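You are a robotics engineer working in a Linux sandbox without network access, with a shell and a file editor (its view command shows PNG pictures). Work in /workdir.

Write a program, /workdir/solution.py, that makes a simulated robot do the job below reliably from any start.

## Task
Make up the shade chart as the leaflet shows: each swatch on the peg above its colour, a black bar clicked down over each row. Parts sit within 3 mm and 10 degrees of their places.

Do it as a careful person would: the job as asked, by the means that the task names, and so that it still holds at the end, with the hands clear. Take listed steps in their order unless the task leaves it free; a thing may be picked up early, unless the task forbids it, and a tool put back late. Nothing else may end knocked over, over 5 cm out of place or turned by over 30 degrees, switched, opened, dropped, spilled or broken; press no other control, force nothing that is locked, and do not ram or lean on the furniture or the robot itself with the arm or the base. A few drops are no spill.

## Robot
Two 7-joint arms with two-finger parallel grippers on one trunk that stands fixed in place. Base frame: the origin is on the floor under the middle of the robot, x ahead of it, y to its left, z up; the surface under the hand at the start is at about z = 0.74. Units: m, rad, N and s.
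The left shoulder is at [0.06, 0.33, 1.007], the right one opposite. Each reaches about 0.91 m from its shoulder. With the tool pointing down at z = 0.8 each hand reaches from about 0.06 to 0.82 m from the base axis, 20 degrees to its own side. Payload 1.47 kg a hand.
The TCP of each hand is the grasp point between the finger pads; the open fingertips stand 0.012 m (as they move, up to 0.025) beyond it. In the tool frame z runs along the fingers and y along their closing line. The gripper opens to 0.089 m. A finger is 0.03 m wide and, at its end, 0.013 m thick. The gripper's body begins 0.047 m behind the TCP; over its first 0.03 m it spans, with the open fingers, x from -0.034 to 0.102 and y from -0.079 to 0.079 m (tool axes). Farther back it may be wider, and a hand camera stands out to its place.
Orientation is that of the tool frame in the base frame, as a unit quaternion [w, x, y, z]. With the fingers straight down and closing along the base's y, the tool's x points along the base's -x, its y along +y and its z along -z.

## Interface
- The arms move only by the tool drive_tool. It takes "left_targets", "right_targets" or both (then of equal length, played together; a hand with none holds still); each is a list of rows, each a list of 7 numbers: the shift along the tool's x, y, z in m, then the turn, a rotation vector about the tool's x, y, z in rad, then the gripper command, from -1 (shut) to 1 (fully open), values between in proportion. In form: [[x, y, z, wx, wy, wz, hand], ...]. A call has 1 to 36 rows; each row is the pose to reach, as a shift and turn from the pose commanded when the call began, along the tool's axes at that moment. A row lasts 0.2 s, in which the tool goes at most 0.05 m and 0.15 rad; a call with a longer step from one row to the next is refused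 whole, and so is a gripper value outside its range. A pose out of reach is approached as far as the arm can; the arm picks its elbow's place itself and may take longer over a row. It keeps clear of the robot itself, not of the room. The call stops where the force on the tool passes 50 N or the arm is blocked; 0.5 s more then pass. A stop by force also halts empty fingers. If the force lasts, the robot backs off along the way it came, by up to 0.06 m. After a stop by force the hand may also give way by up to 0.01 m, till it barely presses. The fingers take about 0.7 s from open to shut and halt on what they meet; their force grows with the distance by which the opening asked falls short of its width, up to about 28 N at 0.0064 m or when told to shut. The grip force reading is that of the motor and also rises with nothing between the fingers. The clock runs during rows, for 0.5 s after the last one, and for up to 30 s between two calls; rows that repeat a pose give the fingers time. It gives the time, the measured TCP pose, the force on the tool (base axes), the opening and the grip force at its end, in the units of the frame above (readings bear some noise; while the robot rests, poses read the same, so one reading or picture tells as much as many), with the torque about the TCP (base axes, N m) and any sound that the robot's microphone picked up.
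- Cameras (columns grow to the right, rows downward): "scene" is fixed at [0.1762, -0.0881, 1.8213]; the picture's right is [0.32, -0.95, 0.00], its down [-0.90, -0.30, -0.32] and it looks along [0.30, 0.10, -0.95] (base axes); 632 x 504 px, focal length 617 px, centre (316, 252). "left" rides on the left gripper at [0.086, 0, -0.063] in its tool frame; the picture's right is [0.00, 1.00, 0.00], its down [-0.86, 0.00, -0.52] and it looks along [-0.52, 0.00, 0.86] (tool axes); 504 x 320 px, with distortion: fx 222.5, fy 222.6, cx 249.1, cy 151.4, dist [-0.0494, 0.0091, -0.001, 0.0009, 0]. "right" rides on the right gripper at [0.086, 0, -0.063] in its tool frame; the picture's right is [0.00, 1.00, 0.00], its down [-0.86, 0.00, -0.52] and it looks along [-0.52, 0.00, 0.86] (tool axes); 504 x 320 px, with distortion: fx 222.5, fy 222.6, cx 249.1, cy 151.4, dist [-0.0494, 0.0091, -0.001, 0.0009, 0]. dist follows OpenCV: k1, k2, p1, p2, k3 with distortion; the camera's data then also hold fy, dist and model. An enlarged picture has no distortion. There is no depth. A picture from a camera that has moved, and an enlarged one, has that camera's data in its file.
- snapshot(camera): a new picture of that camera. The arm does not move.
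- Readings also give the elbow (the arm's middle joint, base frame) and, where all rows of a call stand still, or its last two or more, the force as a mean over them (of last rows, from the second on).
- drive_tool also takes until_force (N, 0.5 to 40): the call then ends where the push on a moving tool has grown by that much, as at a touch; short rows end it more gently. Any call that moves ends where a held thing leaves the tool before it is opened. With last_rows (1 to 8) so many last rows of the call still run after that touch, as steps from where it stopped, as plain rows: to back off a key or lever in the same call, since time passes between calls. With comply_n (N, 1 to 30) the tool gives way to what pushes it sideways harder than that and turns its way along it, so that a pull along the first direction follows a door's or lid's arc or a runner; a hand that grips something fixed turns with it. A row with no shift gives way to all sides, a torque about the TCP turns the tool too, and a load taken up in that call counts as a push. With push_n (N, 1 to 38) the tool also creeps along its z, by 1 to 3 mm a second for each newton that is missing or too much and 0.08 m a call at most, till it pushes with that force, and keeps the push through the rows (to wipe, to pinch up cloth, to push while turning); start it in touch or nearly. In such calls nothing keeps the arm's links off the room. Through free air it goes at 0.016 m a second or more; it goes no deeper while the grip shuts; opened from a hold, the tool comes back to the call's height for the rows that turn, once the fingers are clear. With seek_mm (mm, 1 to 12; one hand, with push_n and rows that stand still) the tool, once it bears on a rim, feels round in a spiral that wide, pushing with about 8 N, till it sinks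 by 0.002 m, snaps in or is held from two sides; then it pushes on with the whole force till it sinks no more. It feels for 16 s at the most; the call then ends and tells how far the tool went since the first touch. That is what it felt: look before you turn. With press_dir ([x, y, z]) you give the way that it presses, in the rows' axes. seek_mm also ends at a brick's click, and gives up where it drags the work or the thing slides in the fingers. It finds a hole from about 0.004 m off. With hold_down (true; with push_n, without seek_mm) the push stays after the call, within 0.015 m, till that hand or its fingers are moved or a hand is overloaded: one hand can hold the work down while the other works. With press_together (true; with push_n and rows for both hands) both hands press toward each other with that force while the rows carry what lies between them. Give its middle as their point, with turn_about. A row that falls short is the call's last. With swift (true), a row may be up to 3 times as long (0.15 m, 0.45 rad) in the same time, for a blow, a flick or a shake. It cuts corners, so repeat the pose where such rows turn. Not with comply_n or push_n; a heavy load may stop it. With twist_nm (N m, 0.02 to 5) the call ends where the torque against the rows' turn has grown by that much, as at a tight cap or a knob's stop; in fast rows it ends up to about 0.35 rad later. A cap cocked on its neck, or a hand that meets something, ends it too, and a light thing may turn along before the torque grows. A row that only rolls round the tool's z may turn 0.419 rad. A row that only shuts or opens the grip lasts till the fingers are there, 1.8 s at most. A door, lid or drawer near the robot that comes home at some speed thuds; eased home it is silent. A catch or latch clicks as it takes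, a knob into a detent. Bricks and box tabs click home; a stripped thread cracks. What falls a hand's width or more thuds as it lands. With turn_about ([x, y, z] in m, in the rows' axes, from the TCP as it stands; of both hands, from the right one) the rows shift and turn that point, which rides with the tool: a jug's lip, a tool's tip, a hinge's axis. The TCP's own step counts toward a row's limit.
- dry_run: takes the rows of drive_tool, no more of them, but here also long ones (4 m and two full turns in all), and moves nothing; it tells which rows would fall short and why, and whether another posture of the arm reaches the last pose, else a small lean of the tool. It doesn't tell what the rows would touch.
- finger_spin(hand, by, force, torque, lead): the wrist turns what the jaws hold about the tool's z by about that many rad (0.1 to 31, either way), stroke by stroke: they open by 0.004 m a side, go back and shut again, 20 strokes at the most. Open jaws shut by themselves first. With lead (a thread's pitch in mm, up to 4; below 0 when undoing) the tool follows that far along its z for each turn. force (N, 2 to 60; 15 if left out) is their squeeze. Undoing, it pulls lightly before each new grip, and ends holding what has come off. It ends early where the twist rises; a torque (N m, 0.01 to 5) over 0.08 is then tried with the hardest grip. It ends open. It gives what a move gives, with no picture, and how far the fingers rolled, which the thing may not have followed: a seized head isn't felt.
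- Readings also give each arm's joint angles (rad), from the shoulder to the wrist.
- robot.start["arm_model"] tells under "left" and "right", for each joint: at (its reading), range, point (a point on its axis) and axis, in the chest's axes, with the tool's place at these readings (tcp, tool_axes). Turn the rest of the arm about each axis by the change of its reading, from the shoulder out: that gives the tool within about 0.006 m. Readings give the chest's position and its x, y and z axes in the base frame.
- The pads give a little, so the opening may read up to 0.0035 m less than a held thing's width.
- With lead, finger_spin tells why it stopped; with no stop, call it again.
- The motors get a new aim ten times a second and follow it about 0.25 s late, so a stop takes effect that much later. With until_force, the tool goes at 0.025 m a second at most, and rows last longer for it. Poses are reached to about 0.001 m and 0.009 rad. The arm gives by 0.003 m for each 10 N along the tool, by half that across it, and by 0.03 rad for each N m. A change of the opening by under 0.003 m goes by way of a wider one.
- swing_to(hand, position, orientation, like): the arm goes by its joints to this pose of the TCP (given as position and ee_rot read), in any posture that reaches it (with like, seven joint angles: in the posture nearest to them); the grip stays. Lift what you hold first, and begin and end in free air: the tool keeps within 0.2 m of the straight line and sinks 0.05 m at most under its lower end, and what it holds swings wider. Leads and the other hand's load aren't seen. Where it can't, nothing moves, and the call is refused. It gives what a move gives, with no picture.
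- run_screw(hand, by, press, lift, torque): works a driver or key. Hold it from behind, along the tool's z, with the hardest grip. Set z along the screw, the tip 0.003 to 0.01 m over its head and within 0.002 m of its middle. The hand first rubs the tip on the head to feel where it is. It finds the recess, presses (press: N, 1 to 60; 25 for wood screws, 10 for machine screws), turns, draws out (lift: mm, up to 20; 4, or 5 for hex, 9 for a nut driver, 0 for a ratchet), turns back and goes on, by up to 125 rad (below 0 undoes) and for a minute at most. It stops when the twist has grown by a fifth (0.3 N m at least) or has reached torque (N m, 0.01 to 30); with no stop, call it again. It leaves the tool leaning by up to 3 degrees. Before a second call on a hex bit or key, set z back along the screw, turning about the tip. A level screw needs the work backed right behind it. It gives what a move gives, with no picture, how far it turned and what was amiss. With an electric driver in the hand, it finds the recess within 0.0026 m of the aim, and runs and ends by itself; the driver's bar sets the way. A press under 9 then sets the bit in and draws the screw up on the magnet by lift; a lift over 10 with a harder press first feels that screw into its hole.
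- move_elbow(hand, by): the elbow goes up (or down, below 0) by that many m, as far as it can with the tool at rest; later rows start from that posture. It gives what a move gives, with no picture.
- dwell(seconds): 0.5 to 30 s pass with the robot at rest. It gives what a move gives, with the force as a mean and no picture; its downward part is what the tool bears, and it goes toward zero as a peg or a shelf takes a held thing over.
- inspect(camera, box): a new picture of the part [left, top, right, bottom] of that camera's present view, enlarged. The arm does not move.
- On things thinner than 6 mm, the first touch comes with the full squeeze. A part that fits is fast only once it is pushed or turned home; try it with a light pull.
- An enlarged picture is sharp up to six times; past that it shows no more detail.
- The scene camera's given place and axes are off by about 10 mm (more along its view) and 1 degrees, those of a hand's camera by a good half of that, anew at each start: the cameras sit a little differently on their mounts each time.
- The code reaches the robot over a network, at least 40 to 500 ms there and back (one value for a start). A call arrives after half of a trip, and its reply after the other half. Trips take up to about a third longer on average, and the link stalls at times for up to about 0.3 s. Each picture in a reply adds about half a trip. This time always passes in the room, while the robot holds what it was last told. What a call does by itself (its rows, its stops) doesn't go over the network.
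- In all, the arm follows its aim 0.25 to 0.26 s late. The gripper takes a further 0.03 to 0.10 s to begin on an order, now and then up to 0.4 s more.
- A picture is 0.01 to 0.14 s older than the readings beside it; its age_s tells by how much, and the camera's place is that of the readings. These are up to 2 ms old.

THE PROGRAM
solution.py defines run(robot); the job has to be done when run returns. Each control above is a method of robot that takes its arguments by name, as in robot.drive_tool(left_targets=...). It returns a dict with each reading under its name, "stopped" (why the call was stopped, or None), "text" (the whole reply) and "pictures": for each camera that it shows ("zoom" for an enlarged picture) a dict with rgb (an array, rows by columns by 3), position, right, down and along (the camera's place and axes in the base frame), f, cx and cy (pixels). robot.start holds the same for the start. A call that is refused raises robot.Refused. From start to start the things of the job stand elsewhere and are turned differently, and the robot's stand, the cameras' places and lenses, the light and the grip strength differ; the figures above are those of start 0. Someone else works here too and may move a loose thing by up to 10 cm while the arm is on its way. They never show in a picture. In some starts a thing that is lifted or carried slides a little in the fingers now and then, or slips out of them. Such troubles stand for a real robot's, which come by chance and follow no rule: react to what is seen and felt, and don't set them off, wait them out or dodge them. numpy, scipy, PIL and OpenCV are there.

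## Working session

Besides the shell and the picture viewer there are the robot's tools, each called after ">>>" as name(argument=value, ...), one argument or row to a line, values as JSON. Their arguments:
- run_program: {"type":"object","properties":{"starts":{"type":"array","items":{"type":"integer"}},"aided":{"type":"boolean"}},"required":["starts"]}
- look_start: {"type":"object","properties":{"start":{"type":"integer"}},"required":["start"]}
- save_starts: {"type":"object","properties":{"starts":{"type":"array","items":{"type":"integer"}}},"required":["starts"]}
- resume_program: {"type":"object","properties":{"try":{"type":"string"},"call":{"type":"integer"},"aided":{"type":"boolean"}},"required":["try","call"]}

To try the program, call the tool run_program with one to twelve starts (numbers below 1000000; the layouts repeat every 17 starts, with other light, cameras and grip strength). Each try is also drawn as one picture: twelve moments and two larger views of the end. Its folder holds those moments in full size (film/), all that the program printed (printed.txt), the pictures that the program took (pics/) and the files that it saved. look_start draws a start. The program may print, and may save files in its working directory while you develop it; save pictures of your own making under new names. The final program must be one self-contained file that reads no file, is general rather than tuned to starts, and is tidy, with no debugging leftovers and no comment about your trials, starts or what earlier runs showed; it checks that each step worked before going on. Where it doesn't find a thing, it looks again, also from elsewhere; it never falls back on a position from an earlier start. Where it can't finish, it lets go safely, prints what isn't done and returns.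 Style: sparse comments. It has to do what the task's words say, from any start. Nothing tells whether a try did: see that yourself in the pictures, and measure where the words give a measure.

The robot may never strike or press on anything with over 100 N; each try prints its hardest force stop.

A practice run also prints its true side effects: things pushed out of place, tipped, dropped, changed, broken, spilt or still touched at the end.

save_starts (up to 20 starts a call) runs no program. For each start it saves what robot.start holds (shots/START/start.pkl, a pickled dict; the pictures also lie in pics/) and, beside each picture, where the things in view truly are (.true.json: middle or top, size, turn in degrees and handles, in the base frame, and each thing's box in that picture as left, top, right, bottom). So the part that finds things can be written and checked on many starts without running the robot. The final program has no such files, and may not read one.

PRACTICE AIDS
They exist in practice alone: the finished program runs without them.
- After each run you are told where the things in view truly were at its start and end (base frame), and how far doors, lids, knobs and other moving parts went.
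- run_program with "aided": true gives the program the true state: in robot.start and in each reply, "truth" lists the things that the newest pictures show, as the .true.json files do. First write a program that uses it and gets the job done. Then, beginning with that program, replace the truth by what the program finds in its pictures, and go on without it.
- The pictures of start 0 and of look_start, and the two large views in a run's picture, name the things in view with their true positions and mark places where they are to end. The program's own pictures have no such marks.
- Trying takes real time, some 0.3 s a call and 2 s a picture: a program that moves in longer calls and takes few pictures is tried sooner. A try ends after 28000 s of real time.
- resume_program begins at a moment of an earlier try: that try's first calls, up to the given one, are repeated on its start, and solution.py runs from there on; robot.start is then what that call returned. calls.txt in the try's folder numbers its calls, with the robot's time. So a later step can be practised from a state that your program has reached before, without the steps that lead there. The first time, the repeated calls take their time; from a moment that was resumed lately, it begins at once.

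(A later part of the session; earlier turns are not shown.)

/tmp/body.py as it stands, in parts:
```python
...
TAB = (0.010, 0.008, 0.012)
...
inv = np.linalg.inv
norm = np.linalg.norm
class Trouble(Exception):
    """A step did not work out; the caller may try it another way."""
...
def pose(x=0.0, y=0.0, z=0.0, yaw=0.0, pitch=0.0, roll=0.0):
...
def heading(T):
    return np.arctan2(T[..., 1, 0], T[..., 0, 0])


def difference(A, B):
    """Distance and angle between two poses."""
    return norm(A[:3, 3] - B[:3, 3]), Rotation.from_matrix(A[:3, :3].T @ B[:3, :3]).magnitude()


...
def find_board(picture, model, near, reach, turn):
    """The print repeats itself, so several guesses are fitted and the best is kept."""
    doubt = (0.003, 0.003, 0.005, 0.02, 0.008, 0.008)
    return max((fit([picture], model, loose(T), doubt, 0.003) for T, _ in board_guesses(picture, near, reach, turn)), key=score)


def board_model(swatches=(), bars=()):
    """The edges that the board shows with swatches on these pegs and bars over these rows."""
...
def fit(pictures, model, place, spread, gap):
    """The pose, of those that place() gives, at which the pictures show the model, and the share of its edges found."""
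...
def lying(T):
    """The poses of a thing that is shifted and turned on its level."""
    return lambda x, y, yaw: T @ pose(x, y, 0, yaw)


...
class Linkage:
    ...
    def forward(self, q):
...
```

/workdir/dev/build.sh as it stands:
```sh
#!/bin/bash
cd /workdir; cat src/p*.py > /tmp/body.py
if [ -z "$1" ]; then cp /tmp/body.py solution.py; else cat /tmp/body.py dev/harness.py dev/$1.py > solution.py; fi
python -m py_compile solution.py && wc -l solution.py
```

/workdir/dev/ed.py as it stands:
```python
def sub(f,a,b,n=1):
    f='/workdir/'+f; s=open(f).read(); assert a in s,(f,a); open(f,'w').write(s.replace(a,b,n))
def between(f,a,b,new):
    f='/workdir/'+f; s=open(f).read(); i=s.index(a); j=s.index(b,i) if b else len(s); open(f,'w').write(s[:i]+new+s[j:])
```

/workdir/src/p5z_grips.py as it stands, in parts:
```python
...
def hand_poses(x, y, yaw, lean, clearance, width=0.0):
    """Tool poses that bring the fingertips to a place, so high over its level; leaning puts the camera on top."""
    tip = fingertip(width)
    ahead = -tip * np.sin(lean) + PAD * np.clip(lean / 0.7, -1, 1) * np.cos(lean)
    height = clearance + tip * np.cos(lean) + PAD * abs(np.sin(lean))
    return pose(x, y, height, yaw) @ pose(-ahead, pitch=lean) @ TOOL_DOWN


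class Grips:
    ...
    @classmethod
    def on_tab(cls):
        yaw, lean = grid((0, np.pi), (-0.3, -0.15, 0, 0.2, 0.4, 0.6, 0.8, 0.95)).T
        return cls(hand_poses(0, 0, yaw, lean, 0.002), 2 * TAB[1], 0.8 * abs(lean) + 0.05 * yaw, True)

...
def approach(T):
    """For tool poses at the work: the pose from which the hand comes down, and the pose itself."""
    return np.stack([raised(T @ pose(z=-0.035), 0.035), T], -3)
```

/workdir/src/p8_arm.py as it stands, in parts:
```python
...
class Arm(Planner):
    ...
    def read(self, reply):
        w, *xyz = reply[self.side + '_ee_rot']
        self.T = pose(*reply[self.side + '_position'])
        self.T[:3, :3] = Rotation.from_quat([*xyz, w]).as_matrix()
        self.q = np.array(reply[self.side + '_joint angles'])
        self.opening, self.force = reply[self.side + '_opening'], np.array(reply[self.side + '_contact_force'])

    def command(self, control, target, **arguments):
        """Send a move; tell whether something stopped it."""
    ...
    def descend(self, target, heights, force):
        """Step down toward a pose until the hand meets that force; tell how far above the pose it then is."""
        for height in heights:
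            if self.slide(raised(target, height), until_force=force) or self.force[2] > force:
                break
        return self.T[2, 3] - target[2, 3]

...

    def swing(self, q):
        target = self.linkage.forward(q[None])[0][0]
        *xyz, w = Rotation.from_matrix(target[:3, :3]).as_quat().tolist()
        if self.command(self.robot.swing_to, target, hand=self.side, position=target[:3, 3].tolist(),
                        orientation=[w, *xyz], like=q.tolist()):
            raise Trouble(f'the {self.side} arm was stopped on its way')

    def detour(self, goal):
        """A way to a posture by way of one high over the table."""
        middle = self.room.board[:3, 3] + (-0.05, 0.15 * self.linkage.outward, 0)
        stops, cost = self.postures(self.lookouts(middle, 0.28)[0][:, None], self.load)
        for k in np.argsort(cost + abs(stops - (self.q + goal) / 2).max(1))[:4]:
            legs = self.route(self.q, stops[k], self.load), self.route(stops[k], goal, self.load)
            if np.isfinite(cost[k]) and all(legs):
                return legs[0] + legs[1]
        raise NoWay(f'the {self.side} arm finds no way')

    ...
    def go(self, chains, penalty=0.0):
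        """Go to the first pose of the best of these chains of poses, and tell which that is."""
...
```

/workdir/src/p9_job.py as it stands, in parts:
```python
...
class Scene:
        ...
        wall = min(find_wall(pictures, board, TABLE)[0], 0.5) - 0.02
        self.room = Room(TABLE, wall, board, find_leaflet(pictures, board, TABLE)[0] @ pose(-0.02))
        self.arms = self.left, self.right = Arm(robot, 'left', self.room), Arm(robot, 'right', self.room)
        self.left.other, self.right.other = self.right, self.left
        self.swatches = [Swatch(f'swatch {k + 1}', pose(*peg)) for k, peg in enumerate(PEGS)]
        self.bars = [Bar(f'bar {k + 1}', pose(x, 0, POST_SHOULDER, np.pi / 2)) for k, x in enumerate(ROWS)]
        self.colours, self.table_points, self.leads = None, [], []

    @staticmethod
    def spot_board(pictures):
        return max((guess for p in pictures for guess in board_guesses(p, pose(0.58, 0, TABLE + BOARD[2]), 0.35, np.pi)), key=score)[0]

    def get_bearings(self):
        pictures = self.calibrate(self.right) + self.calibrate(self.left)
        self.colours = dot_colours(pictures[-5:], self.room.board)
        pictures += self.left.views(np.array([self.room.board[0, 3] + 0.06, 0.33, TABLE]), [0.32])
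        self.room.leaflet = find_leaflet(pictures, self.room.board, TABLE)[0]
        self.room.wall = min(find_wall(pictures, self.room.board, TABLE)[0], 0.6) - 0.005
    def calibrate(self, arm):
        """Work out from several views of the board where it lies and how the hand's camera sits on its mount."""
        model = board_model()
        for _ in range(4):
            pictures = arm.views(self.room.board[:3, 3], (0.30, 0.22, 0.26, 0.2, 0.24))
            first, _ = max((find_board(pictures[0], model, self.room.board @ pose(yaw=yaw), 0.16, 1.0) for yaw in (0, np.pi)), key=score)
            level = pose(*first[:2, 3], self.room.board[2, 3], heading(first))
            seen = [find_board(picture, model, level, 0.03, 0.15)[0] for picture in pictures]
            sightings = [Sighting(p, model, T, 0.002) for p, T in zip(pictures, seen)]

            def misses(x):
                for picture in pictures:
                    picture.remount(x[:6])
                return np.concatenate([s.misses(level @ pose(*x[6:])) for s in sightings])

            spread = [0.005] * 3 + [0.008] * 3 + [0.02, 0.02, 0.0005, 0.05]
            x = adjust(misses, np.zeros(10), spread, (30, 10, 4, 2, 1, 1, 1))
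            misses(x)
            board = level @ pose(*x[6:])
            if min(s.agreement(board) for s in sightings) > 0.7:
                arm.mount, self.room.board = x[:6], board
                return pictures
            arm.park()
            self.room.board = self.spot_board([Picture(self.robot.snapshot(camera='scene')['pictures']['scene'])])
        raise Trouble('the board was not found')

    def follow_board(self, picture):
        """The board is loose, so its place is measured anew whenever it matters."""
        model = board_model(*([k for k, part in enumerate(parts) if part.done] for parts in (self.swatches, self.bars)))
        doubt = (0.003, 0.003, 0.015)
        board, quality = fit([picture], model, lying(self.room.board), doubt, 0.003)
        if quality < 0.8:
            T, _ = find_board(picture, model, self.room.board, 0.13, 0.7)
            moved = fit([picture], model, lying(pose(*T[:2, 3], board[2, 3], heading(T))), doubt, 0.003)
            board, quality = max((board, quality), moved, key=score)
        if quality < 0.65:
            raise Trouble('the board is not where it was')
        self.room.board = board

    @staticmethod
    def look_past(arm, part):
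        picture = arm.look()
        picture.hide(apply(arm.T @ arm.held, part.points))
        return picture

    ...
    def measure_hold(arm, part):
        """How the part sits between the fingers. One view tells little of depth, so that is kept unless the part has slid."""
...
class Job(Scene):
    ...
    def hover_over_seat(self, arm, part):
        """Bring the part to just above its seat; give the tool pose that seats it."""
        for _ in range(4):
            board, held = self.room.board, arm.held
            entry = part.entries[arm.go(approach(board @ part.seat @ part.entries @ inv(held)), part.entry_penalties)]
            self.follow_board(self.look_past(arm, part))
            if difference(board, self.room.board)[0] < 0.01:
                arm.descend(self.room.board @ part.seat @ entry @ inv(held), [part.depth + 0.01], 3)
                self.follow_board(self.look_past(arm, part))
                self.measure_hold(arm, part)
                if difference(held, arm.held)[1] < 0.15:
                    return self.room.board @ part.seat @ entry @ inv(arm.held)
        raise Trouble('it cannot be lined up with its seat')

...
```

```bash
cd /workdir && cat > /tmp/ed1.py <<'E'
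exec(open('/workdir/dev/ed.py').read())
sub('src/p5z_grips.py',"hand_poses(0, 0, yaw, lean, 0.002), 2 * TAB[1]","pose(0.0025) @ hand_poses(0, 0, yaw, lean, 0.002), 2 * TAB[1]")
sub('src/p5z_grips.py',"""    def on_tab(cls):
""","""    def on_tab(cls):
        \"\"\"Set back a little, so that the pads stay clear of the tuft.\"\"\"
""")
between('src/p8_arm.py',"    def swing(self, q):","    def detour",'''    def swing(self, goal):
        """In stages where the load would tip far in one go."""
        up = self.linkage.forward(np.linspace(self.q, goal, 20))[0][:, 2, :3]
        tipping = 0 if self.held is None else norm(np.diff(up, axis=0), axis=1).sum()
        for q in np.linspace(self.q, goal, 2 + int(tipping / 0.45))[1:]:
            target = self.linkage.forward(q[None])[0][0]
            *xyz, w = Rotation.from_matrix(target[:3, :3]).as_quat().tolist()
            if self.command(self.robot.swing_to, target, hand=self.side, position=target[:3, 3].tolist(),
                            orientation=[w, *xyz], like=q.tolist()):
                raise Trouble(f'the {self.side} arm was stopped on its way')

''')
between('src/p9_job.py',"    def follow_board","    @staticmethod\n    def look_past",'''    def follow_board(self, picture):
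        """The board is loose, so its place is measured anew whenever it matters; tell whether it has stayed put."""
        model = board_model(*([k for k, part in enumerate(parts) if part.done] for parts in (self.swatches, self.bars)))
        before, doubt = self.room.board, (0.003, 0.003, 0.015)
        board, quality = fit([picture], model, lying(before), doubt, 0.003)
        if quality < 0.8:
            T, _ = find_board(picture, model, before, 0.13, 0.7)
            moved, better = fit([picture], model, lying(pose(*T[:2, 3], before[2, 3], heading(T))), doubt, 0.003)
            if better > quality + 0.08:
                board, quality = moved, better
        if quality < 0.42:
            raise Trouble('the board is not where it was')
        self.room.board = board
        return difference(before, board)[0] < 0.008

''')
between('src/p9_job.py',"        for _ in range(4):\n            board, held = self.room.board, arm.held","        raise Trouble('it cannot be lined up",'''        for _ in range(4):
            held = arm.held
            k = arm.go(approach(self.room.board @ part.seat @ part.entries @ inv(held)), part.entry_penalties)
            seat = part.seat @ part.entries[k]
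            if self.follow_board(self.look_past(arm, part)):
                arm.descend(self.room.board @ seat @ inv(held), [part.depth + 0.01], 3)
                steady = self.follow_board(self.look_past(arm, part))
                self.measure_hold(arm, part)
                if steady and difference(held, arm.held)[1] < 0.15:
                    return self.room.board @ seat @ inv(arm.held)
''')
E
python /tmp/ed1.py && dev/build.sh e0
```

```text
1394 solution.py
```

>>> run_program(
  starts=[8,10,2,3,4,6],
  aided=true,
)

```text
start 8: the program ran to its end; ended at 580 s after 360 calls; force stops 0; side effects: none; picture: runs/016_start8/film.png
truly, at the start (base frame, m): shade board middle [0.726, -0.091, 0.759], turned -90.0 degrees; black swatch middle [0.923, 0.234, 0.746], turned 136.0 degrees; brown swatch middle [0.672, 0.134, 0.746], turned -155.0 degrees; beige swatch middle [0.532, 0.182, 0.746], turned 167.0 degrees; white swatch middle [0.829, 0.088, 0.746], turned -67.0 degrees; red swatch middle [0.616, 0.409, 0.746], turned 36.0 degrees; orange swatch middle [0.701, 0.3, 0.746], turned -35.0 degrees; yellow swatch middle [0.739, 0.221, 0.746], turned -76.0 degrees; pink swatch middle [0.551, 0.082, 0.746], turned 71.0 degrees; purple swatch middle [0.614, 0.238, 0.746], turned 144.0 degrees; blue swatch middle [0.887, 0.368, 0.746], turned 77.0 degrees; green swatch middle [0.807, 0.167, 0.746], turned 93.0 degrees; grey swatch middle [0.566, 0.326, 0.746], turned -135.0 degrees; clamp bar middle [0.733, -0.265, 0.754], turned 2.0 degrees; clamp bar middle [0.713, -0.44, 0.744], turned -165.0 degrees; clamp bar middle [0.736, -0.349, 0.754], turned 2.0 degrees
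truly, at the end (base frame, m): shade board middle [0.726, -0.091, 0.759], turned -90.0 degrees; black swatch middle [0.807, -0.022, 0.76], turned -90.0 degrees; brown swatch middle [0.807, -0.069, 0.76], turned -90.0 degrees; beige swatch middle [0.647, 0.101, 0.746], turned 150.0 degrees; white swatch middle [0.829, 0.088, 0.746], turned -67.0 degrees; red swatch middle [0.616, 0.409, 0.746], turned 36.0 degrees; orange swatch middle [0.701, 0.3, 0.746], turned -35.0 degrees; yellow swatch middle [0.739, 0.221, 0.746], turned -76.0 degrees; pink swatch middle [0.551, 0.082, 0.746], turned 71.0 degrees; purple swatch middle [0.614, 0.238, 0.746], turned 144.0 degrees; blue swatch middle [0.887, 0.368, 0.746], turned 77.0 degrees; green swatch middle [0.807, 0.167, 0.746], turned 93.0 degrees; grey swatch middle [0.566, 0.326, 0.746], turned -135.0 degrees; clamp bar middle [0.733, -0.265, 0.754], turned 2.0 degrees; clamp bar middle [0.713, -0.44, 0.744], turned -165.0 degrees; clamp bar middle [0.736, -0.349, 0.754], turned 2.0 degrees
Stopped because of swatch 3 does not stay in its place. Not done: swatch 3, swatch 4, swatch 5, swatch 6, swatch 7, swatch 8, swatch 9, swatch 10, swatch 11, swatch 12, bar 1, bar 2, bar 3.
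t 579.8 cpu 111 calls 360 pics 49 attempts [3, 2, 10, 0, 0, 0, 0, 0, 0, 0, 0, 0, 0, 0, 0] ['66:pick_up:it is no longer where it was', '359:attempt:swatch 3 does not stay in its place']

start 10: the program ran to its end; ended at 1789 s after 955 calls; force stops 0; side effects: none; picture: runs/016_start10/film.png
truly, at the start (base frame, m): shade board middle [0.63, -0.03, 0.759], turned -90.0 degrees; black swatch middle [0.48, 0.406, 0.746], turned -1.0 degrees; brown swatch middle [0.724, 0.146, 0.746], turned -113.0 degrees; beige swatch middle [0.62, 0.184, 0.746], turned -5.0 degrees; white swatch middle [0.637, 0.287, 0.746], turned -90.0 degrees; red swatch middle [0.818, 0.401, 0.746], turned -20.0 degrees; orange swatch middle [0.451, 0.289, 0.746], turned -166.0 degrees; yellow swatch middle [0.554, 0.371, 0.746], turned 111.0 degrees; pink swatch middle [0.916, 0.295, 0.746], turned 4.0 degrees; purple swatch middle [0.521, 0.307, 0.746], turned -88.0 degrees; blue swatch middle [0.734, 0.438, 0.746], turned -154.0 degrees; green swatch middle [0.811, 0.182, 0.746], turned 8.0 degrees; grey swatch middle [0.539, 0.178, 0.746], turned -89.0 degrees; clamp bar middle [0.718, -0.176, 0.744], turned 0.0 degrees; clamp bar middle [0.669, -0.271, 0.754], turned 0.0 degrees; clamp bar middle [0.665, -0.346, 0.744], turned -179.0 degrees
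truly, at the end (base frame, m): shade board middle [0.63, -0.03, 0.759], turned -90.0 degrees; black swatch middle [0.711, 0.039, 0.76], turned -90.0 degrees; brown swatch middle [0.711, -0.007, 0.76], turned -90.0 degrees; beige swatch middle [0.711, -0.053, 0.76], turned 90.0 degrees; white swatch middle [0.711, -0.099, 0.76], turned -90.0 degrees; red swatch middle [0.626, 0.039, 0.76], turned -90.0 degrees; orange swatch middle [0.626, -0.007, 0.76], turned -91.0 degrees; yellow swatch middle [0.626, -0.053, 0.76], turned -90.0 degrees; pink swatch middle [0.626, -0.099, 0.76], turned -90.0 degrees; purple swatch middle [0.539, 0.039, 0.76], turned -90.0 degrees; blue swatch middle [0.539, -0.007, 0.76], turned -91.0 degrees; green swatch middle [0.539, -0.053, 0.76], turned -91.0 degrees; grey swatch middle [0.539, -0.098, 0.76], turned -91.0 degrees; clamp bar middle [0.718, -0.176, 0.744], turned 0.0 degrees; clamp bar middle [0.734, -0.03, 0.771], turned 90.0 degrees; clamp bar middle [0.648, -0.03, 0.771], turned -90.0 degrees
Stopped because of bar 3: the left arm cannot get there. Not done: bar 3.
t 1788.5 cpu 444 calls 955 pics 248 attempts [1, 1, 3, 1, 1, 2, 1, 3, 1, 1, 2, 1, 1, 5, 9] ['125:put_on:it slipped out of the fingers', '171:put_on:the left arm cannot get there', '286:pick_up:the fingers closed to 0.004 m', '380:pick_up:it is no longer where it was', '660:pick_up:the left arm cannot get there', '681:pick_up:the left arm cannot get there']

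start 2: the program ran to its end; ended at 1248 s after 787 calls; force stops 0; side effects: none; picture: runs/016_start2/film.png
truly, at the start (base frame, m): shade board middle [0.581, -0.05, 0.759], turned -89.0 degrees; black swatch middle [0.5, 0.154, 0.746], turned 159.0 degrees; brown swatch middle [0.577, 0.171, 0.746], turned -179.0 degrees; beige swatch middle [0.452, 0.393, 0.746], turned 72.0 degrees; white swatch middle [0.79, 0.277, 0.746], turned 89.0 degrees; red swatch middle [0.582, 0.247, 0.746], turned 95.0 degrees; orange swatch middle [0.648, 0.439, 0.746], turned -23.0 degrees; yellow swatch middle [0.728, 0.204, 0.746], turned -18.0 degrees; pink swatch middle [0.681, 0.12, 0.746], turned 78.0 degrees; purple swatch middle [0.415, 0.271, 0.746], turned -28.0 degrees; blue swatch middle [0.603, 0.314, 0.746], turned -78.0 degrees; green swatch middle [0.559, 0.383, 0.746], turned -112.0 degrees; grey swatch middle [0.481, 0.27, 0.746], turned 17.0 degrees; clamp bar middle [0.593, -0.308, 0.754], turned 177.0 degrees; clamp bar middle [0.597, -0.259, 0.754], turned -5.0 degrees; clamp bar middle [0.631, -0.396, 0.744], turned 4.0 degrees
truly, at the end (base frame, m): shade board middle [0.581, -0.05, 0.759], turned -89.0 degrees; black swatch middle [0.662, 0.019, 0.76], turned -90.0 degrees; brown swatch middle [0.662, -0.027, 0.76], turned -89.0 degrees; beige swatch middle [0.663, -0.072, 0.76], turned -89.0 degrees; white swatch middle [0.663, -0.119, 0.76], turned 91.0 degrees; red swatch middle [0.575, 0.019, 0.76], turned -89.0 degrees; orange swatch middle [0.576, -0.028, 0.76], turned -89.0 degrees; yellow swatch middle [0.577, -0.073, 0.76], turned -90.0 degrees; pink swatch middle [0.577, -0.119, 0.76], turned -90.0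 degrees; purple swatch middle [0.49, 0.017, 0.76], turned -89.0 degrees; blue swatch middle [0.49, -0.028, 0.76], turned -89.0 degrees; green swatch middle [0.49, -0.074, 0.76], turned -89.0 degrees; grey swatch middle [0.491, -0.12, 0.76], turned -89.0 degrees; clamp bar middle [0.599, -0.05, 0.771], turned -89.0 degrees; clamp bar middle [0.685, -0.049, 0.771], turned -89.0 degrees; clamp bar middle [0.513, -0.051, 0.771], turned -89.0 degrees
t 1247.9 cpu 241 calls 787 pics 161 attempts [1, 1, 1, 5, 1, 1, 1, 1, 1, 1, 1, 1, 1, 1, 5] ['155:put_on:it slipped out of the fingers', '193:put_on:the left arm cannot get there', '195:descend:it slipped out of the fingers', '238:put_on:the left arm cannot get there', '671:pick_up:it is no longer where it was', '683:pick_up:it is no longer where it was']

start 3: the program ran to its end; ended at 908 s after 661 calls; force stops 0; side effects: none; picture: runs/016_start3/film.png
truly, at the start (base frame, m): shade board middle [0.512, 0.005, 0.759], turned -96.0 degrees; black swatch middle [0.592, 0.447, 0.746], turned -66.0 degrees; brown swatch middle [0.386, 0.5, 0.746], turned -158.0 degrees; beige swatch middle [0.419, 0.193, 0.746], turned 117.0 degrees; white swatch middle [0.63, 0.195, 0.746], turned 11.0 degrees; red swatch middle [0.522, 0.292, 0.746], turned 78.0 degrees; orange swatch middle [0.717, 0.436, 0.746], turned 100.0 degrees; yellow swatch middle [0.627, 0.362, 0.746], turned -143.0 degrees; pink swatch middle [0.441, 0.37, 0.746], turned 37.0 degrees; purple swatch middle [0.523, 0.212, 0.746], turned 36.0 degrees; blue swatch middle [0.473, 0.465, 0.746], turned 55.0 degrees; green swatch middle [0.621, 0.29, 0.746], turned -84.0 degrees; grey swatch middle [0.408, 0.272, 0.746], turned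 -31.0 degrees; clamp bar middle [0.53, -0.168, 0.754], turned 0.0 degrees; clamp bar middle [0.53, -0.21, 0.754], turned 0.0 degrees; clamp bar middle [0.531, -0.308, 0.751], turned 40.0 degrees
truly, at the end (base frame, m): shade board middle [0.512, 0.005, 0.759], turned -96.0 degrees; black swatch middle [0.601, 0.065, 0.76], turned -96.0 degrees; brown swatch middle [0.595, 0.02, 0.76], turned -96.0 degrees; beige swatch middle [0.59, -0.028, 0.76], turned -93.0 degrees; white swatch middle [0.585, -0.072, 0.76], turned -97.0 degrees; red swatch middle [0.515, 0.075, 0.76], turned -97.0 degrees; orange swatch middle [0.51, 0.029, 0.76], turned -97.0 degrees; yellow swatch middle [0.505, -0.017, 0.76], turned -96.0 degrees; pink swatch middle [0.5, -0.062, 0.76], turned -97.0 degrees; purple swatch middle [0.43, 0.084, 0.76], turned -97.0 degrees; blue swatch middle [0.425, 0.038, 0.76], turned -97.0 degrees; green swatch middle [0.42, -0.007, 0.76], turned -97.0 degrees; grey swatch middle [0.415, -0.053, 0.76], turned -97.0 degrees; clamp bar middle [0.445, 0.013, 0.771], turned 84.0 degrees; clamp bar middle [0.53, 0.003, 0.771], turned 84.0 degrees; clamp bar middle [0.616, -0.006, 0.771], turned 84.0 degrees
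truly, parts that move: pink mailer left inner wall turns from 90 (shut) to 0 (open) degrees: -0 at the start, -0 to -0 on the way, -0 at the end
t 907.7 cpu 134 calls 661 pics 117 attempts [1, 1, 1, 1, 1, 1, 1, 1, 1, 1, 2, 1, 2, 1, 1] ['349:put_on:it slipped out of the fingers', '438:put_on:it slipped out of the fingers']

start 4: the program ran to its end; ended at 1097 s after 773 calls; force stops 0; side effects: none; picture: runs/016_start4/film.png
truly, at the start (base frame, m): shade board middle [0.63, -0.08, 0.759], turned -90.0 degrees; black swatch middle [0.528, 0.323, 0.746], turned 168.0 degrees; brown swatch middle [0.819, 0.054, 0.746], turned 4.0 degrees; beige swatch middle [0.549, 0.105, 0.746], turned -165.0 degrees; white swatch middle [0.754, 0.097, 0.746], turned -136.0 degrees; red swatch middle [0.728, 0.41, 0.746], turned -118.0 degrees; orange swatch middle [0.696, 0.304, 0.746], turned -3.0 degrees; yellow swatch middle [0.622, 0.345, 0.746], turned 173.0 degrees; pink swatch middle [0.845, 0.271, 0.746], turned -119.0 degrees; purple swatch middle [0.466, 0.208, 0.746], turned 20.0 degrees; blue swatch middle [0.598, 0.244, 0.746], turned -70.0 degrees; green swatch middle [0.745, 0.213, 0.746], turned 173.0 degrees; grey swatch middle [0.566, 0.182, 0.746], turned 100.0 degrees; clamp bar middle [0.636, -0.257, 0.754], turned 10.0 degrees; clamp bar middle [0.678, -0.435, 0.744], turned 177.0 degrees; clamp bar middle [0.594, -0.381, 0.744], turned -179.0 degrees
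truly, at the end (base frame, m): shade board middle [0.63, -0.08, 0.759], turned -90.0 degrees; black swatch middle [0.711, -0.011, 0.76], turned -90.0 degrees; brown swatch middle [0.711, -0.057, 0.76], turned -90.0 degrees; beige swatch middle [0.711, -0.103, 0.76], turned -90.0 degrees; white swatch middle [0.711, -0.15, 0.76], turned -90.0 degrees; red swatch middle [0.625, -0.011, 0.76], turned -90.0 degrees; orange swatch middle [0.625, -0.057, 0.76], turned -91.0 degrees; yellow swatch middle [0.625, -0.103, 0.76], turned -91.0 degrees; pink swatch middle [0.624, -0.15, 0.76], turned -90.0 degrees; purple swatch middle [0.539, -0.011, 0.76], turned -91.0 degrees; blue swatch middle [0.539, -0.057, 0.76], turned -90.0 degrees; green swatch middle [0.538, -0.104, 0.76], turned -90.0 degrees; grey swatch middle [0.539, -0.15, 0.76], turned -90.0 degrees; clamp bar middle [0.648, -0.08, 0.771], turned 90.0 degrees; clamp bar middle [0.562, -0.08, 0.771], turned -90.0 degrees; clamp bar middle [0.734, -0.08, 0.771], turned 90.0 degrees
t 1097.0 cpu 250 calls 773 pics 151 attempts [1, 4, 1, 2, 3, 1, 1, 1, 1, 1, 1, 1, 1, 1, 1] ['100:descend:it slipped out of the fingers', '138:descend:it slipped out of the fingers', '215:pick_up:it is no longer where it was', '279:pick_up:it is no longer where it was']

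start 6: the program ran to its end; ended at 1928 s after 932 calls; force stops 0; side effects: none; picture: runs/016_start6/film.png
truly, at the start (base frame, m): shade board middle [0.57, 0.0, 0.759], turned -89.0 degrees; black swatch middle [0.696, 0.433, 0.746], turned 162.0 degrees; brown swatch middle [0.373, -0.003, 0.746], turned 20.0 degrees; beige swatch middle [0.358, 0.138, 0.746], turned -2.0 degrees; white swatch middle [0.62, 0.156, 0.746], turned -94.0 degrees; red swatch middle [0.507, 0.213, 0.746], turned -131.0 degrees; orange swatch middle [0.602, 0.356, 0.746], turned -103.0 degrees; yellow swatch middle [0.789, 0.248, 0.746], turned -109.0 degrees; pink swatch middle [0.659, 0.264, 0.746], turned 79.0 degrees; purple swatch middle [0.689, 0.325, 0.746], turned 96.0 degrees; blue swatch middle [0.506, 0.448, 0.746], turned -140.0 degrees; green swatch middle [0.724, 0.18, 0.746], turned -92.0 degrees; grey swatch middle [0.404, 0.265, 0.746], turned -36.0 degrees; clamp bar middle [0.562, -0.205, 0.754], turned 176.0 degrees; clamp bar middle [0.602, -0.257, 0.754], turned 4.0 degrees; clamp bar middle [0.514, -0.384, 0.744], turned -18.0 degrees
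truly, at the end (base frame, m): shade board middle [0.57, 0.0, 0.759], turned -89.0 degrees; black swatch middle [0.651, 0.069, 0.76], turned -89.0 degrees; brown swatch middle [0.373, -0.003, 0.746], turned 20.0 degrees; beige swatch middle [0.652, -0.022, 0.76], turned -90.0 degrees; white swatch middle [0.648, -0.06, 0.76], turned -59.0 degrees; red swatch middle [0.652, 0.023, 0.76], turned -89.0 degrees; orange swatch middle [0.602, 0.356, 0.746], turned -103.0 degrees; yellow swatch middle [0.789, 0.248, 0.746], turned -109.0 degrees; pink swatch middle [0.61, 0.19, 0.746], turned -60.0 degrees; purple swatch middle [0.689, 0.325, 0.746], turned 96.0 degrees; blue swatch middle [0.506, 0.448, 0.746], turned -140.0 degrees; green swatch middle [0.724, 0.18, 0.746], turned -92.0 degrees; grey swatch middle [0.404, 0.265, 0.746], turned -36.0 degrees; clamp bar middle [0.562, -0.205, 0.754], turned 176.0 degrees; clamp bar middle [0.602, -0.257, 0.754], turned 4.0 degrees; clamp bar middle [0.514, -0.384, 0.744], turned -18.0 degrees
Stopped because of swatch 4: it does not go onto its seat. Not done: swatch 4, swatch 5, swatch 6, swatch 7, swatch 8, swatch 9, swatch 10, swatch 11, swatch 12, bar 1, bar 2, bar 3.
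t 1927.5 cpu 835 calls 932 pics 315 attempts [1, 1, 1, 9, 0, 0, 0, 0, 0, 0, 0, 0, 0, 0, 0] ['144:descend:it slipped out of the fingers', '217:pick_up:something is in the way of the fingers', '289:pick_up:something is in the way of the fingers', '361:pick_up:something is in the way of the fingers', '434:pick_up:something is in the way of the fingers', '566:put_on:it does not go onto its seat']
```

```bash
cd /workdir && for f in runs/01[0126]_start*/debug.txt; do grep -B5 "slipped out" $f | grep -E "picked|NOTE|slipped|REFUSED" | cut -c1-260 | sed "s|^|${f:5:11} |"; done
```

```text
011_start13 [75 p24] picked left exact True opening 0.0158 held [ 7.2  0.  29.7] lean 17 cam side -1.0
011_start13 [78 p24] NOTE swing_to ['swing', 'travel', 'go'] ['stopped (left hand): the held thing left the tool; the commanded pose is now the measured one'] stopped (left hand): the held thing left the tool; the commanded pose is now the measured one
011_start13 [78 p24] TROUBLE in put_on Lost it slipped out of the fingers
011_start13 [102 p32] picked left exact True opening 0.0159 held [ 7.6  0.  29.1] lean 17 cam side -1.0
011_start13 [107 p33] TROUBLE in descend Lost it slipped out of the fingers
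012_start1/ [775 p164] picked right exact True opening 0.0139 held [-40.2   0.   26.7] lean 0 cam side -1.0
012_start1/ [777 p164] TROUBLE in put_on Lost it slipped out of the fingers
012_start10 [497 p129] picked left exact True opening 0.0159 held [-14.8  -0.   27. ] lean 35 cam side 0.8
012_start10 [499 p129] NOTE drive_tool ['slide', 'rise', 'go'] ['heard: thud'] 
012_start10 [500 p129] NOTE swing_to ['swing', 'travel', 'go'] ['stopped (left hand): the held thing left the tool; the commanded pose is now the measured one'] stopped (left hand): the held thing left the tool; the commanded pose is now the measured one
012_start10 [500 p129] TROUBLE in put_on Lost it slipped out of the fingers
016_start10 [122 p34] picked left exact True opening 0.016 held [11.1  0.  28.3] lean 17 cam side -1.0
016_start10 [125 p34] NOTE swing_to ['swing', 'travel', 'go'] ['heard: thud', 'stopped (left hand): the held thing left the tool; the commanded pose is now the measured one'] stopped (left hand): the held thing left the tool; the commanded pose is now the measured one
016_start10 [125 p34] TROUBLE in put_on Lost it slipped out of the fingers
016_start2/ [152 p35] picked right exact True opening 0.0163 held [ 2.6  0.  27.8] lean 0 cam side -1.0
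016_start2/ [155 p35] NOTE swing_to ['swing', 'travel', 'go'] ['stopped (right hand): the held thing left the tool; the commanded pose is now the measured one'] stopped (right hand): the held thing left the tool; the commanded pose is now the measured one
016_start2/ [155 p35] TROUBLE in put_on Lost it slipped out of the fingers
016_start2/ [195 p48] NOTE drive_tool ['slide', 'descend', 'set_down'] ['stopped in row 3 (left hand): the held thing left the tool; the commanded pose is now the measured one'] stopped in row 3 (left hand): the held thing left the tool; the commanded pose is now the meas
016_start2/ [195 p48] TROUBLE in descend Lost it slipped out of the fingers
016_start3/ [347 p73] picked left exact True opening 0.0159 held [ 2.3  0.  26.6] lean 0 cam side -1.0
016_start3/ [349 p73] TROUBLE in put_on Lost it slipped out of the fingers
016_start3/ [436 p96] picked right exact True opening 0.0141 held [-39.5  -0.   26.4] lean 4 cam side 1.0
016_start3/ [438 p96] NOTE drive_tool ['slide', 'rise', 'go'] ['stopped in row 2 (right hand): the held thing left the tool; the commanded pose is now the measured one'] stopped in row 2 (right hand): the held thing left the tool; the commanded pose is now the measured on
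016_start3/ [438 p96] TROUBLE in put_on Lost it slipped out of the fingers
016_start4/ [95 p23] picked left exact True opening 0.0157 held [11.2  0.  28.7] lean 18 cam side -1.0
016_start4/ [100 p24] NOTE drive_tool ['slide', 'descend', 'hover_over_seat'] ['stopped in row 2 (left hand): the held thing left the tool; the commanded pose is now the measured one'] stopped in row 2 (left hand): the held thing left the tool; the commanded pose is now t
016_start4/ [100 p24] TROUBLE in descend Lost it slipped out of the fingers
016_start4/ [138 p36] TROUBLE in descend Lost it slipped out of the fingers
016_start6/ [136 p36] picked left exact True opening 0.0159 held [ 9.5  0.  28.6] lean 17 cam side -1.0
016_start6/ [144 p37] NOTE drive_tool ['slide', 'descend', 'hover_over_seat'] ['stopped in row 2 (left hand): the held thing left the tool; the commanded pose is now the measured one'] stopped in row 2 (left hand): the held thing left the tool; the commanded pose is now t
016_start6/ [144 p37] TROUBLE in descend Lost it slipped out of the fingers
```

```bash
cd /workdir && grep -v "fit find_sw" runs/016_start6/debug.txt | cut -c1-330 | sed -n '1,12p;50,130p'
```

```text
[11 p4] cal right [ 0.0023  0.0062  0.0047 -0.0007 -0.0035 -0.0082] board [0.5714 0.0001 0.754 ] 0.012 true shade d [-1.4 -0.1  0. ] yaw 0.3 tilt 0
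[22 p9] cal left [-0.0046 -0.0002 -0.0029  0.0014  0.0041 -0.0064] board [ 0.5705 -0.0005  0.7536] 0.013 true shade d [-0.5  0.5  0. ] yaw 0.3 tilt 0
[24 p10] wall 0.548 leaflet [ 0.8112 -0.0389  0.74  ] 0.05
[24 p10] === swatch 1 attempt 1 t=77.6
[24 p10] survey leads []
[26 p11]   fit follow_board<look_at_board q 0.95 shift [ 0.  -0.1  0. ] [0. 0. 0.] true shade d [-0.5  0.6  0. ] yaw 0.3 tilt 0
[44 p20] surveyed swatch 1:[0.689 0.411 0.74 ] swatch 2:[0.525 0.198 0.74 ] swatch 3:[0.359 0.161 0.74 ] swatch 4:[0.643 0.154 0.74 ] swatch 5:[0.528 0.192 0.754] swatch 6:[0.625 0.351 0.74 ] swatch 7:[0.811 0.24  0.74 ] swatch 8:[0.636 0.268 0.74 ] swatch 9:[0.667 0.322 0.74 ] swatch 10:[0.521 0.431 0.74 ] swatch 11:[0.747 0.17
[46 p21]   fit measure<pick_up q 0.88 shift [-0.8 -0.2  0.3] [ 0.2  0.2 -0.1] true black d [ 0.9  0.1 -0.4] yaw -0.1 tilt 0
[51 p21]   descend pick_up to -0.1 F [0.8 0.3 0. ] off [-0.2  0.4] 
[52 p21] picked left exact True opening 0.0163 held [ 2.1  0.  26.8] lean 0 cam side -1.0
[52 p21] put_on
[56 p22]   fit follow_board<hover_over_seat q 0.91 shift [-0.5  0.   0. ] [0. 0. 0.] true shade d [-0.   0.6  0. ] yaw 0.2 tilt 0
[136 p36] put_on
[143 p37]   fit follow_board<hover_over_seat q 0.83 shift [0.2 0.  0. ] [ 0.   0.  -0.1] true shade d [-0.2 -0.   0. ] yaw 0.5 tilt 0
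[144 p37] NOTE drive_tool ['slide', 'descend', 'hover_over_seat'] ['stopped in row 2 (left hand): the held thing left the tool; the commanded pose is now the measured one'] stopped in row 2 (left hand): the held thing left the tool; the commanded pose is now the measured one
[144 p37] TROUBLE in descend Lost it slipped out of the fingers
[144 p37] let_go
[147 p37] --- done False
[147 p37] === swatch 4 attempt 2 t=260.2
[147 p37] survey leads [array([ 0.6739, -0.0684])]
[150 p38]   fit follow_board<look_at_board q 0.96 shift [ 0.4 -0.2  0. ] [0.  0.  0.2] true shade d [-0.5  0.2  0. ] yaw 0.3 tilt 0
[212 p65] surveyed swatch 4:[ 0.667 -0.05   0.754] swatch 5:None swatch 6:[0.624 0.351 0.74 ] swatch 7:[0.811 0.24  0.74 ] swatch 8:[0.636 0.268 0.74 ] swatch 9:[0.667 0.323 0.74 ] swatch 10:[0.521 0.43  0.74 ] swatch 11:[0.747 0.179 0.74 ] swatch 12:[0.418 0.283 0.74 ]
[214 p66]   fit measure<pick_up q 0.88 shift [ 0.8  0.5 -0.3] [ 0.3 -0.6 -0.9] true white d [-1.  -1.4  0.5] yaw 2.0 tilt 0
[217 p66]   descend pick_up to 10.1 F [-0.2 -1.2 -0.1] off [0.1 1. ] 
[217 p66] TROUBLE in pick_up Trouble something is in the way of the fingers
[217 p66] let_go
[217 p66] --- done False
[217 p66] === swatch 4 attempt 3 t=417.8
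[217 p66] survey leads [array([ 0.6671, -0.0503])]
[222 p67]   fit follow_board<look_at_board q 0.96 shift [ 0.6 -0.7  0. ] [ 0.  0. -0.] true shade d [-1.1  0.8  0. ] yaw 0.3 tilt 0
[283 p94] surveyed swatch 4:[ 0.668 -0.05   0.754] swatch 5:None swatch 6:[0.624 0.352 0.74 ] swatch 7:[0.811 0.24  0.74 ] swatch 8:[0.636 0.269 0.74 ] swatch 9:[0.666 0.323 0.74 ] swatch 10:[0.521 0.43  0.74 ] swatch 11:[0.747 0.178 0.74 ] swatch 12:[0.418 0.284 0.74 ]
[285 p95]   fit measure<pick_up q 0.73 shift [-0.1 -0.5  0.1] [0.1 0.2 5.2] true beige d [ 23.9 -31.6  -0.1] yaw 151.7 tilt 0
[289 p95]   descend pick_up to 9.9 F [ 0.2 -0.2  2.1] off [0.3 0.7] 
[289 p95] TROUBLE in pick_up Trouble something is in the way of the fingers
[289 p95] let_go
[289 p95] --- done False
[289 p95] === swatch 4 attempt 4 t=588.5
[289 p95] survey leads [array([ 0.6679, -0.0499])]
[294 p96]   fit follow_board<look_at_board q 0.96 shift [-0.4  0.4  0. ] [0.  0.  0.1] true shade d [-0.7  0.5  0. ] yaw 0.3 tilt 0
[356 p123] surveyed swatch 4:[ 0.668 -0.05   0.754] swatch 5:None swatch 6:[0.624 0.351 0.74 ] swatch 7:[0.811 0.24  0.74 ] swatch 8:[0.636 0.268 0.74 ] swatch 9:[0.667 0.322 0.74 ] swatch 10:[0.521 0.43  0.74 ] swatch 11:[0.747 0.178 0.74 ] swatch 12:[0.418 0.284 0.74 ]
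[358 p124]   fit measure<pick_up q 0.79 shift [-0.3 -0.1  0.2] [-0.   0.2  4.6] true white d [-0.6 -0.7 -0.3] yaw 0.6 tilt 0
[361 p124]   descend pick_up to 9.7 F [ 0.6 -0.9  0.4] off [0.  0.8] 
[361 p124] TROUBLE in pick_up Trouble something is in the way of the fingers
[361 p124] let_go
[361 p124] --- done False
[361 p124] === swatch 4 attempt 5 t=776.3
[361 p124] survey leads [array([ 0.6675, -0.0496])]
[366 p125]   fit follow_board<look_at_board q 0.96 shift [ 0.2 -0.   0. ] [ 0.  0. -0.] true shade d [-0.9  0.5  0. ] yaw 0.3 tilt 0
[428 p152] surveyed swatch 4:[ 0.668 -0.05   0.754] swatch 5:None swatch 6:[0.624 0.351 0.74 ] swatch 7:[0.811 0.24  0.74 ] swatch 8:[0.636 0.268 0.74 ] swatch 9:[0.667 0.323 0.74 ] swatch 10:[0.521 0.43  0.74 ] swatch 11:[0.747 0.178 0.74 ] swatch 12:[0.418 0.283 0.74 ]
[430 p153]   fit measure<pick_up q 0.81 shift [-0.2  0.3 -0.2] [ 0.2 -0.3  2.1] true white d [-1.1 -1.2  0.3] yaw 2.3 tilt 0
[434 p153]   descend pick_up to 7.8 F [-0.7 -0.1  0.9] off [ 0.1 -0.1] 
[434 p153] TROUBLE in pick_up Trouble something is in the way of the fingers
[434 p153] let_go
[434 p153] --- done False
[434 p153] === swatch 4 attempt 6 t=962.9
[434 p153] survey leads [array([ 0.6681, -0.0499])]
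[439 p154]   fit follow_board<look_at_board q 0.96 shift [-0.3  0.2  0. ] [0. 0. 0.] true shade d [-0.6  0.3  0. ] yaw 0.3 tilt 0
[499 p181] surveyed swatch 4:[0.636 0.268 0.74 ] swatch 5:None swatch 6:[0.624 0.351 0.74 ] swatch 7:[0.811 0.24  0.74 ] swatch 8:[0.64  0.259 0.754] swatch 9:[0.667 0.322 0.74 ] swatch 10:[0.521 0.43  0.74 ] swatch 11:[0.747 0.178 0.74 ] swatch 12:[0.418 0.283 0.74 ]
[502 p182]   fit measure<pick_up q 0.94 shift [-0.3  0.1  0. ] [ 0.1 -0.1 -0.3] true pink d [ 0.1  0.1 -0. ] yaw -0.8 tilt 0
[507 p182]   descend pick_up to 0.4 F [ 0.1 -0.3  0.3] off [-0.  0.] 
[508 p182] picked left exact True opening 0.0158 held [ 6.3  0.  28.6] lean 9 cam side -1.0
[508 p182] put_on
[512 p183]   fit follow_board<hover_over_seat q 0.85 shift [ 0.2 -0.1  0. ] [ 0.  0. -0.] true shade d [-0.7  0.4  0. ] yaw 0.3 tilt 0
[513 p183]   descend hover_over_seat to 19.5 F [-0.4 -0.2 -0.1] off [-1.5  0.9] 
[514 p184]   fit follow_board<hover_over_seat q 0.66 shift [-0.5  0.1  0. ] [ 0.  0. -0.] true shade d [-0.2  0.3  0. ] yaw 0.4 tilt 0
[514 p184]   fit follow_board<hover_over_seat q 0.66 shift [-0.  -0.1  0. ] [0. 0. 0.] true shade d [-0.2  0.3  0. ] yaw 0.4 tilt 0
[515 p185]   fit measure_hold<hover_over_seat q 0.76 shift [-0.4 -0.3  0. ] [-0.   0.   0.3] true pink d [ 0.6 -0.2  0.7] yaw 0.2 tilt 0
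[519 p185]   descend put_on to 12.6 F [-0.2  0.5  0.9] off [ 0.4 -0. ] 
[523 p186]   fit follow_board<hover_over_seat q 0.84 shift [ 0.6 -0.1  0. ] [0. 0. 0.] true shade d [-0.8  0.4  0. ] yaw 0.3 tilt 0
[524 p186]   descend hover_over_seat to 19.0 F [ 0.3 -0.4  0.3] off [-0.7  0.3] 
[525 p187]   fit follow_board<hover_over_seat q 0.66 shift [-0.2  0.2  0. ] [ 0.   0.  -0.1] true shade d [-0.5  0.2  0. ] yaw 0.4 tilt 0
[525 p187]   fit follow_board<hover_over_seat q 0.66 shift [ 0.1 -0.1  0. ] [0. 0. 0.] true shade d [-0.6  0.2  0. ] yaw 0.4 tilt 0
[526 p188]   fit measure_hold<hover_over_seat q 0.77 shift [ 0.7  0.4 -0. ] [-0.  -0.   0.2] true pink d [ 0.4 -0.2  0.4] yaw -0.0 tilt 0
[531 p188]   descend put_on to 10.3 F [-0.1  0.6  1.6] off [0.1 0.1] 
[535 p189]   fit follow_board<hover_over_seat q 0.83 shift [0.1 0.  0. ] [ 0.  0. -0.] true shade d [-0.6  0.1  0. ] yaw 0.4 tilt 0
[536 p189]   descend hover_over_seat to 19.7 F [0.2 0.2 0.3] off [ 0.1 -0.1] 
[537 p190]   fit follow_board<hover_over_seat q 0.67 shift [-0.1 -0.2  0. ] [ 0.  0. -0.] true shade d [-0.5  0.3  0. ] yaw 0.4 tilt 0
[537 p190]   fit follow_board<hover_over_seat q 0.67 shift [-0.1 -0.3  0. ] [0.  0.  0.1] true shade d [-0.5  0.3  0. ] yaw 0.4 tilt 0
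[538 p191]   fit measure_hold<hover_over_seat q 0.82 shift [-1.3  0.   0. ] [-0.  -0.  -0.1] true pink d [ 0.8  0.3 -0.3] yaw -0.5 tilt 0
[542 p191]   descend put_on to 12.1 F [ 0.3 -0.8  5.5] off [ 0.6 -1. ] 
[546 p192]   fit follow_board<hover_over_seat q 0.83 shift [-0.3  0.   0. ] [ 0.  0. -0.] true shade d [-0.2  0.3  0. ] yaw 0.4 tilt 0
[547 p192]   descend hover_over_seat to 19.0 F [-0.4  0.6  0.1] off [-0.4  0.5] 
[548 p193]   fit follow_board<hover_over_seat q 0.68 shift [-0.  -0.1  0. ] [0. 0. 0.] true shade d [-0.2  0.4  0. ] yaw 0.4 tilt 0
[548 p193]   fit follow_board<hover_over_seat q 0.68 shift [-0.1 -0.1  0. ] [0. 0. 0.] true shade d [-0.2  0.4  0. ] yaw 0.4 tilt 0
[549 p194]   fit measure_hold<hover_over_seat q 0.75 shift [ 0.1 -0.2  0. ] [ 0.   0.  -0.1] true pink d [1.4 0.1 0.4] yaw -0.5 tilt 0
[549 p194]   fit measure_hold<hover_over_seat q 0.79 shift [-0.3 -0.2  0.4] [ 0.  -0.3 -0.1] true pink d [1.8 0.1 0. ] yaw -0.5 tilt 0
[554 p194]   descend put_on to 10.2 F [ 0.1 -0.1  1.9] off [ 0.3 -0.2] 
[558 p195]   fit follow_board<hover_over_seat q 0.84 shift [ 0.6 -0.1  0. ] [ 0.  0. -0.] true shade d [-0.8  0.4  0. ] yaw 0.4 tilt 0
[559 p195]   descend hover_over_seat to 19.8 F [ 0.3 -0.1  0.9] off [-0.5  0.6] 
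[560 p196]   fit follow_board<hover_over_seat q 0.68 shift [-0.7  0.2  0. ] [0. 0. 0.] true shade d [-0.1  0.2  0. ] yaw 0.4 tilt 0
[560 p196]   fit follow_board<hover_over_seat q 0.68 shift [-0.2  0.   0. ] [0. 0. 0.] true shade d [-0.1  0.2  0. ] yaw 0.4 tilt 0
[561 p197]   fit measure_hold<hover_over_seat q 0.73 shift [0.1 0.1 0. ] [-0.   0.  -0.1] true pink d [ 0.9 -0.1 -0.4] yaw -0.4 tilt 0
[561 p197]   fit measure_hold<hover_over_seat q 0.76 shift [-0.7  0.1  0.7] [-0.  -0.3 -0.2] true pink d [ 1.8 -0.2 -1. ] yaw -0.3 tilt 0
```

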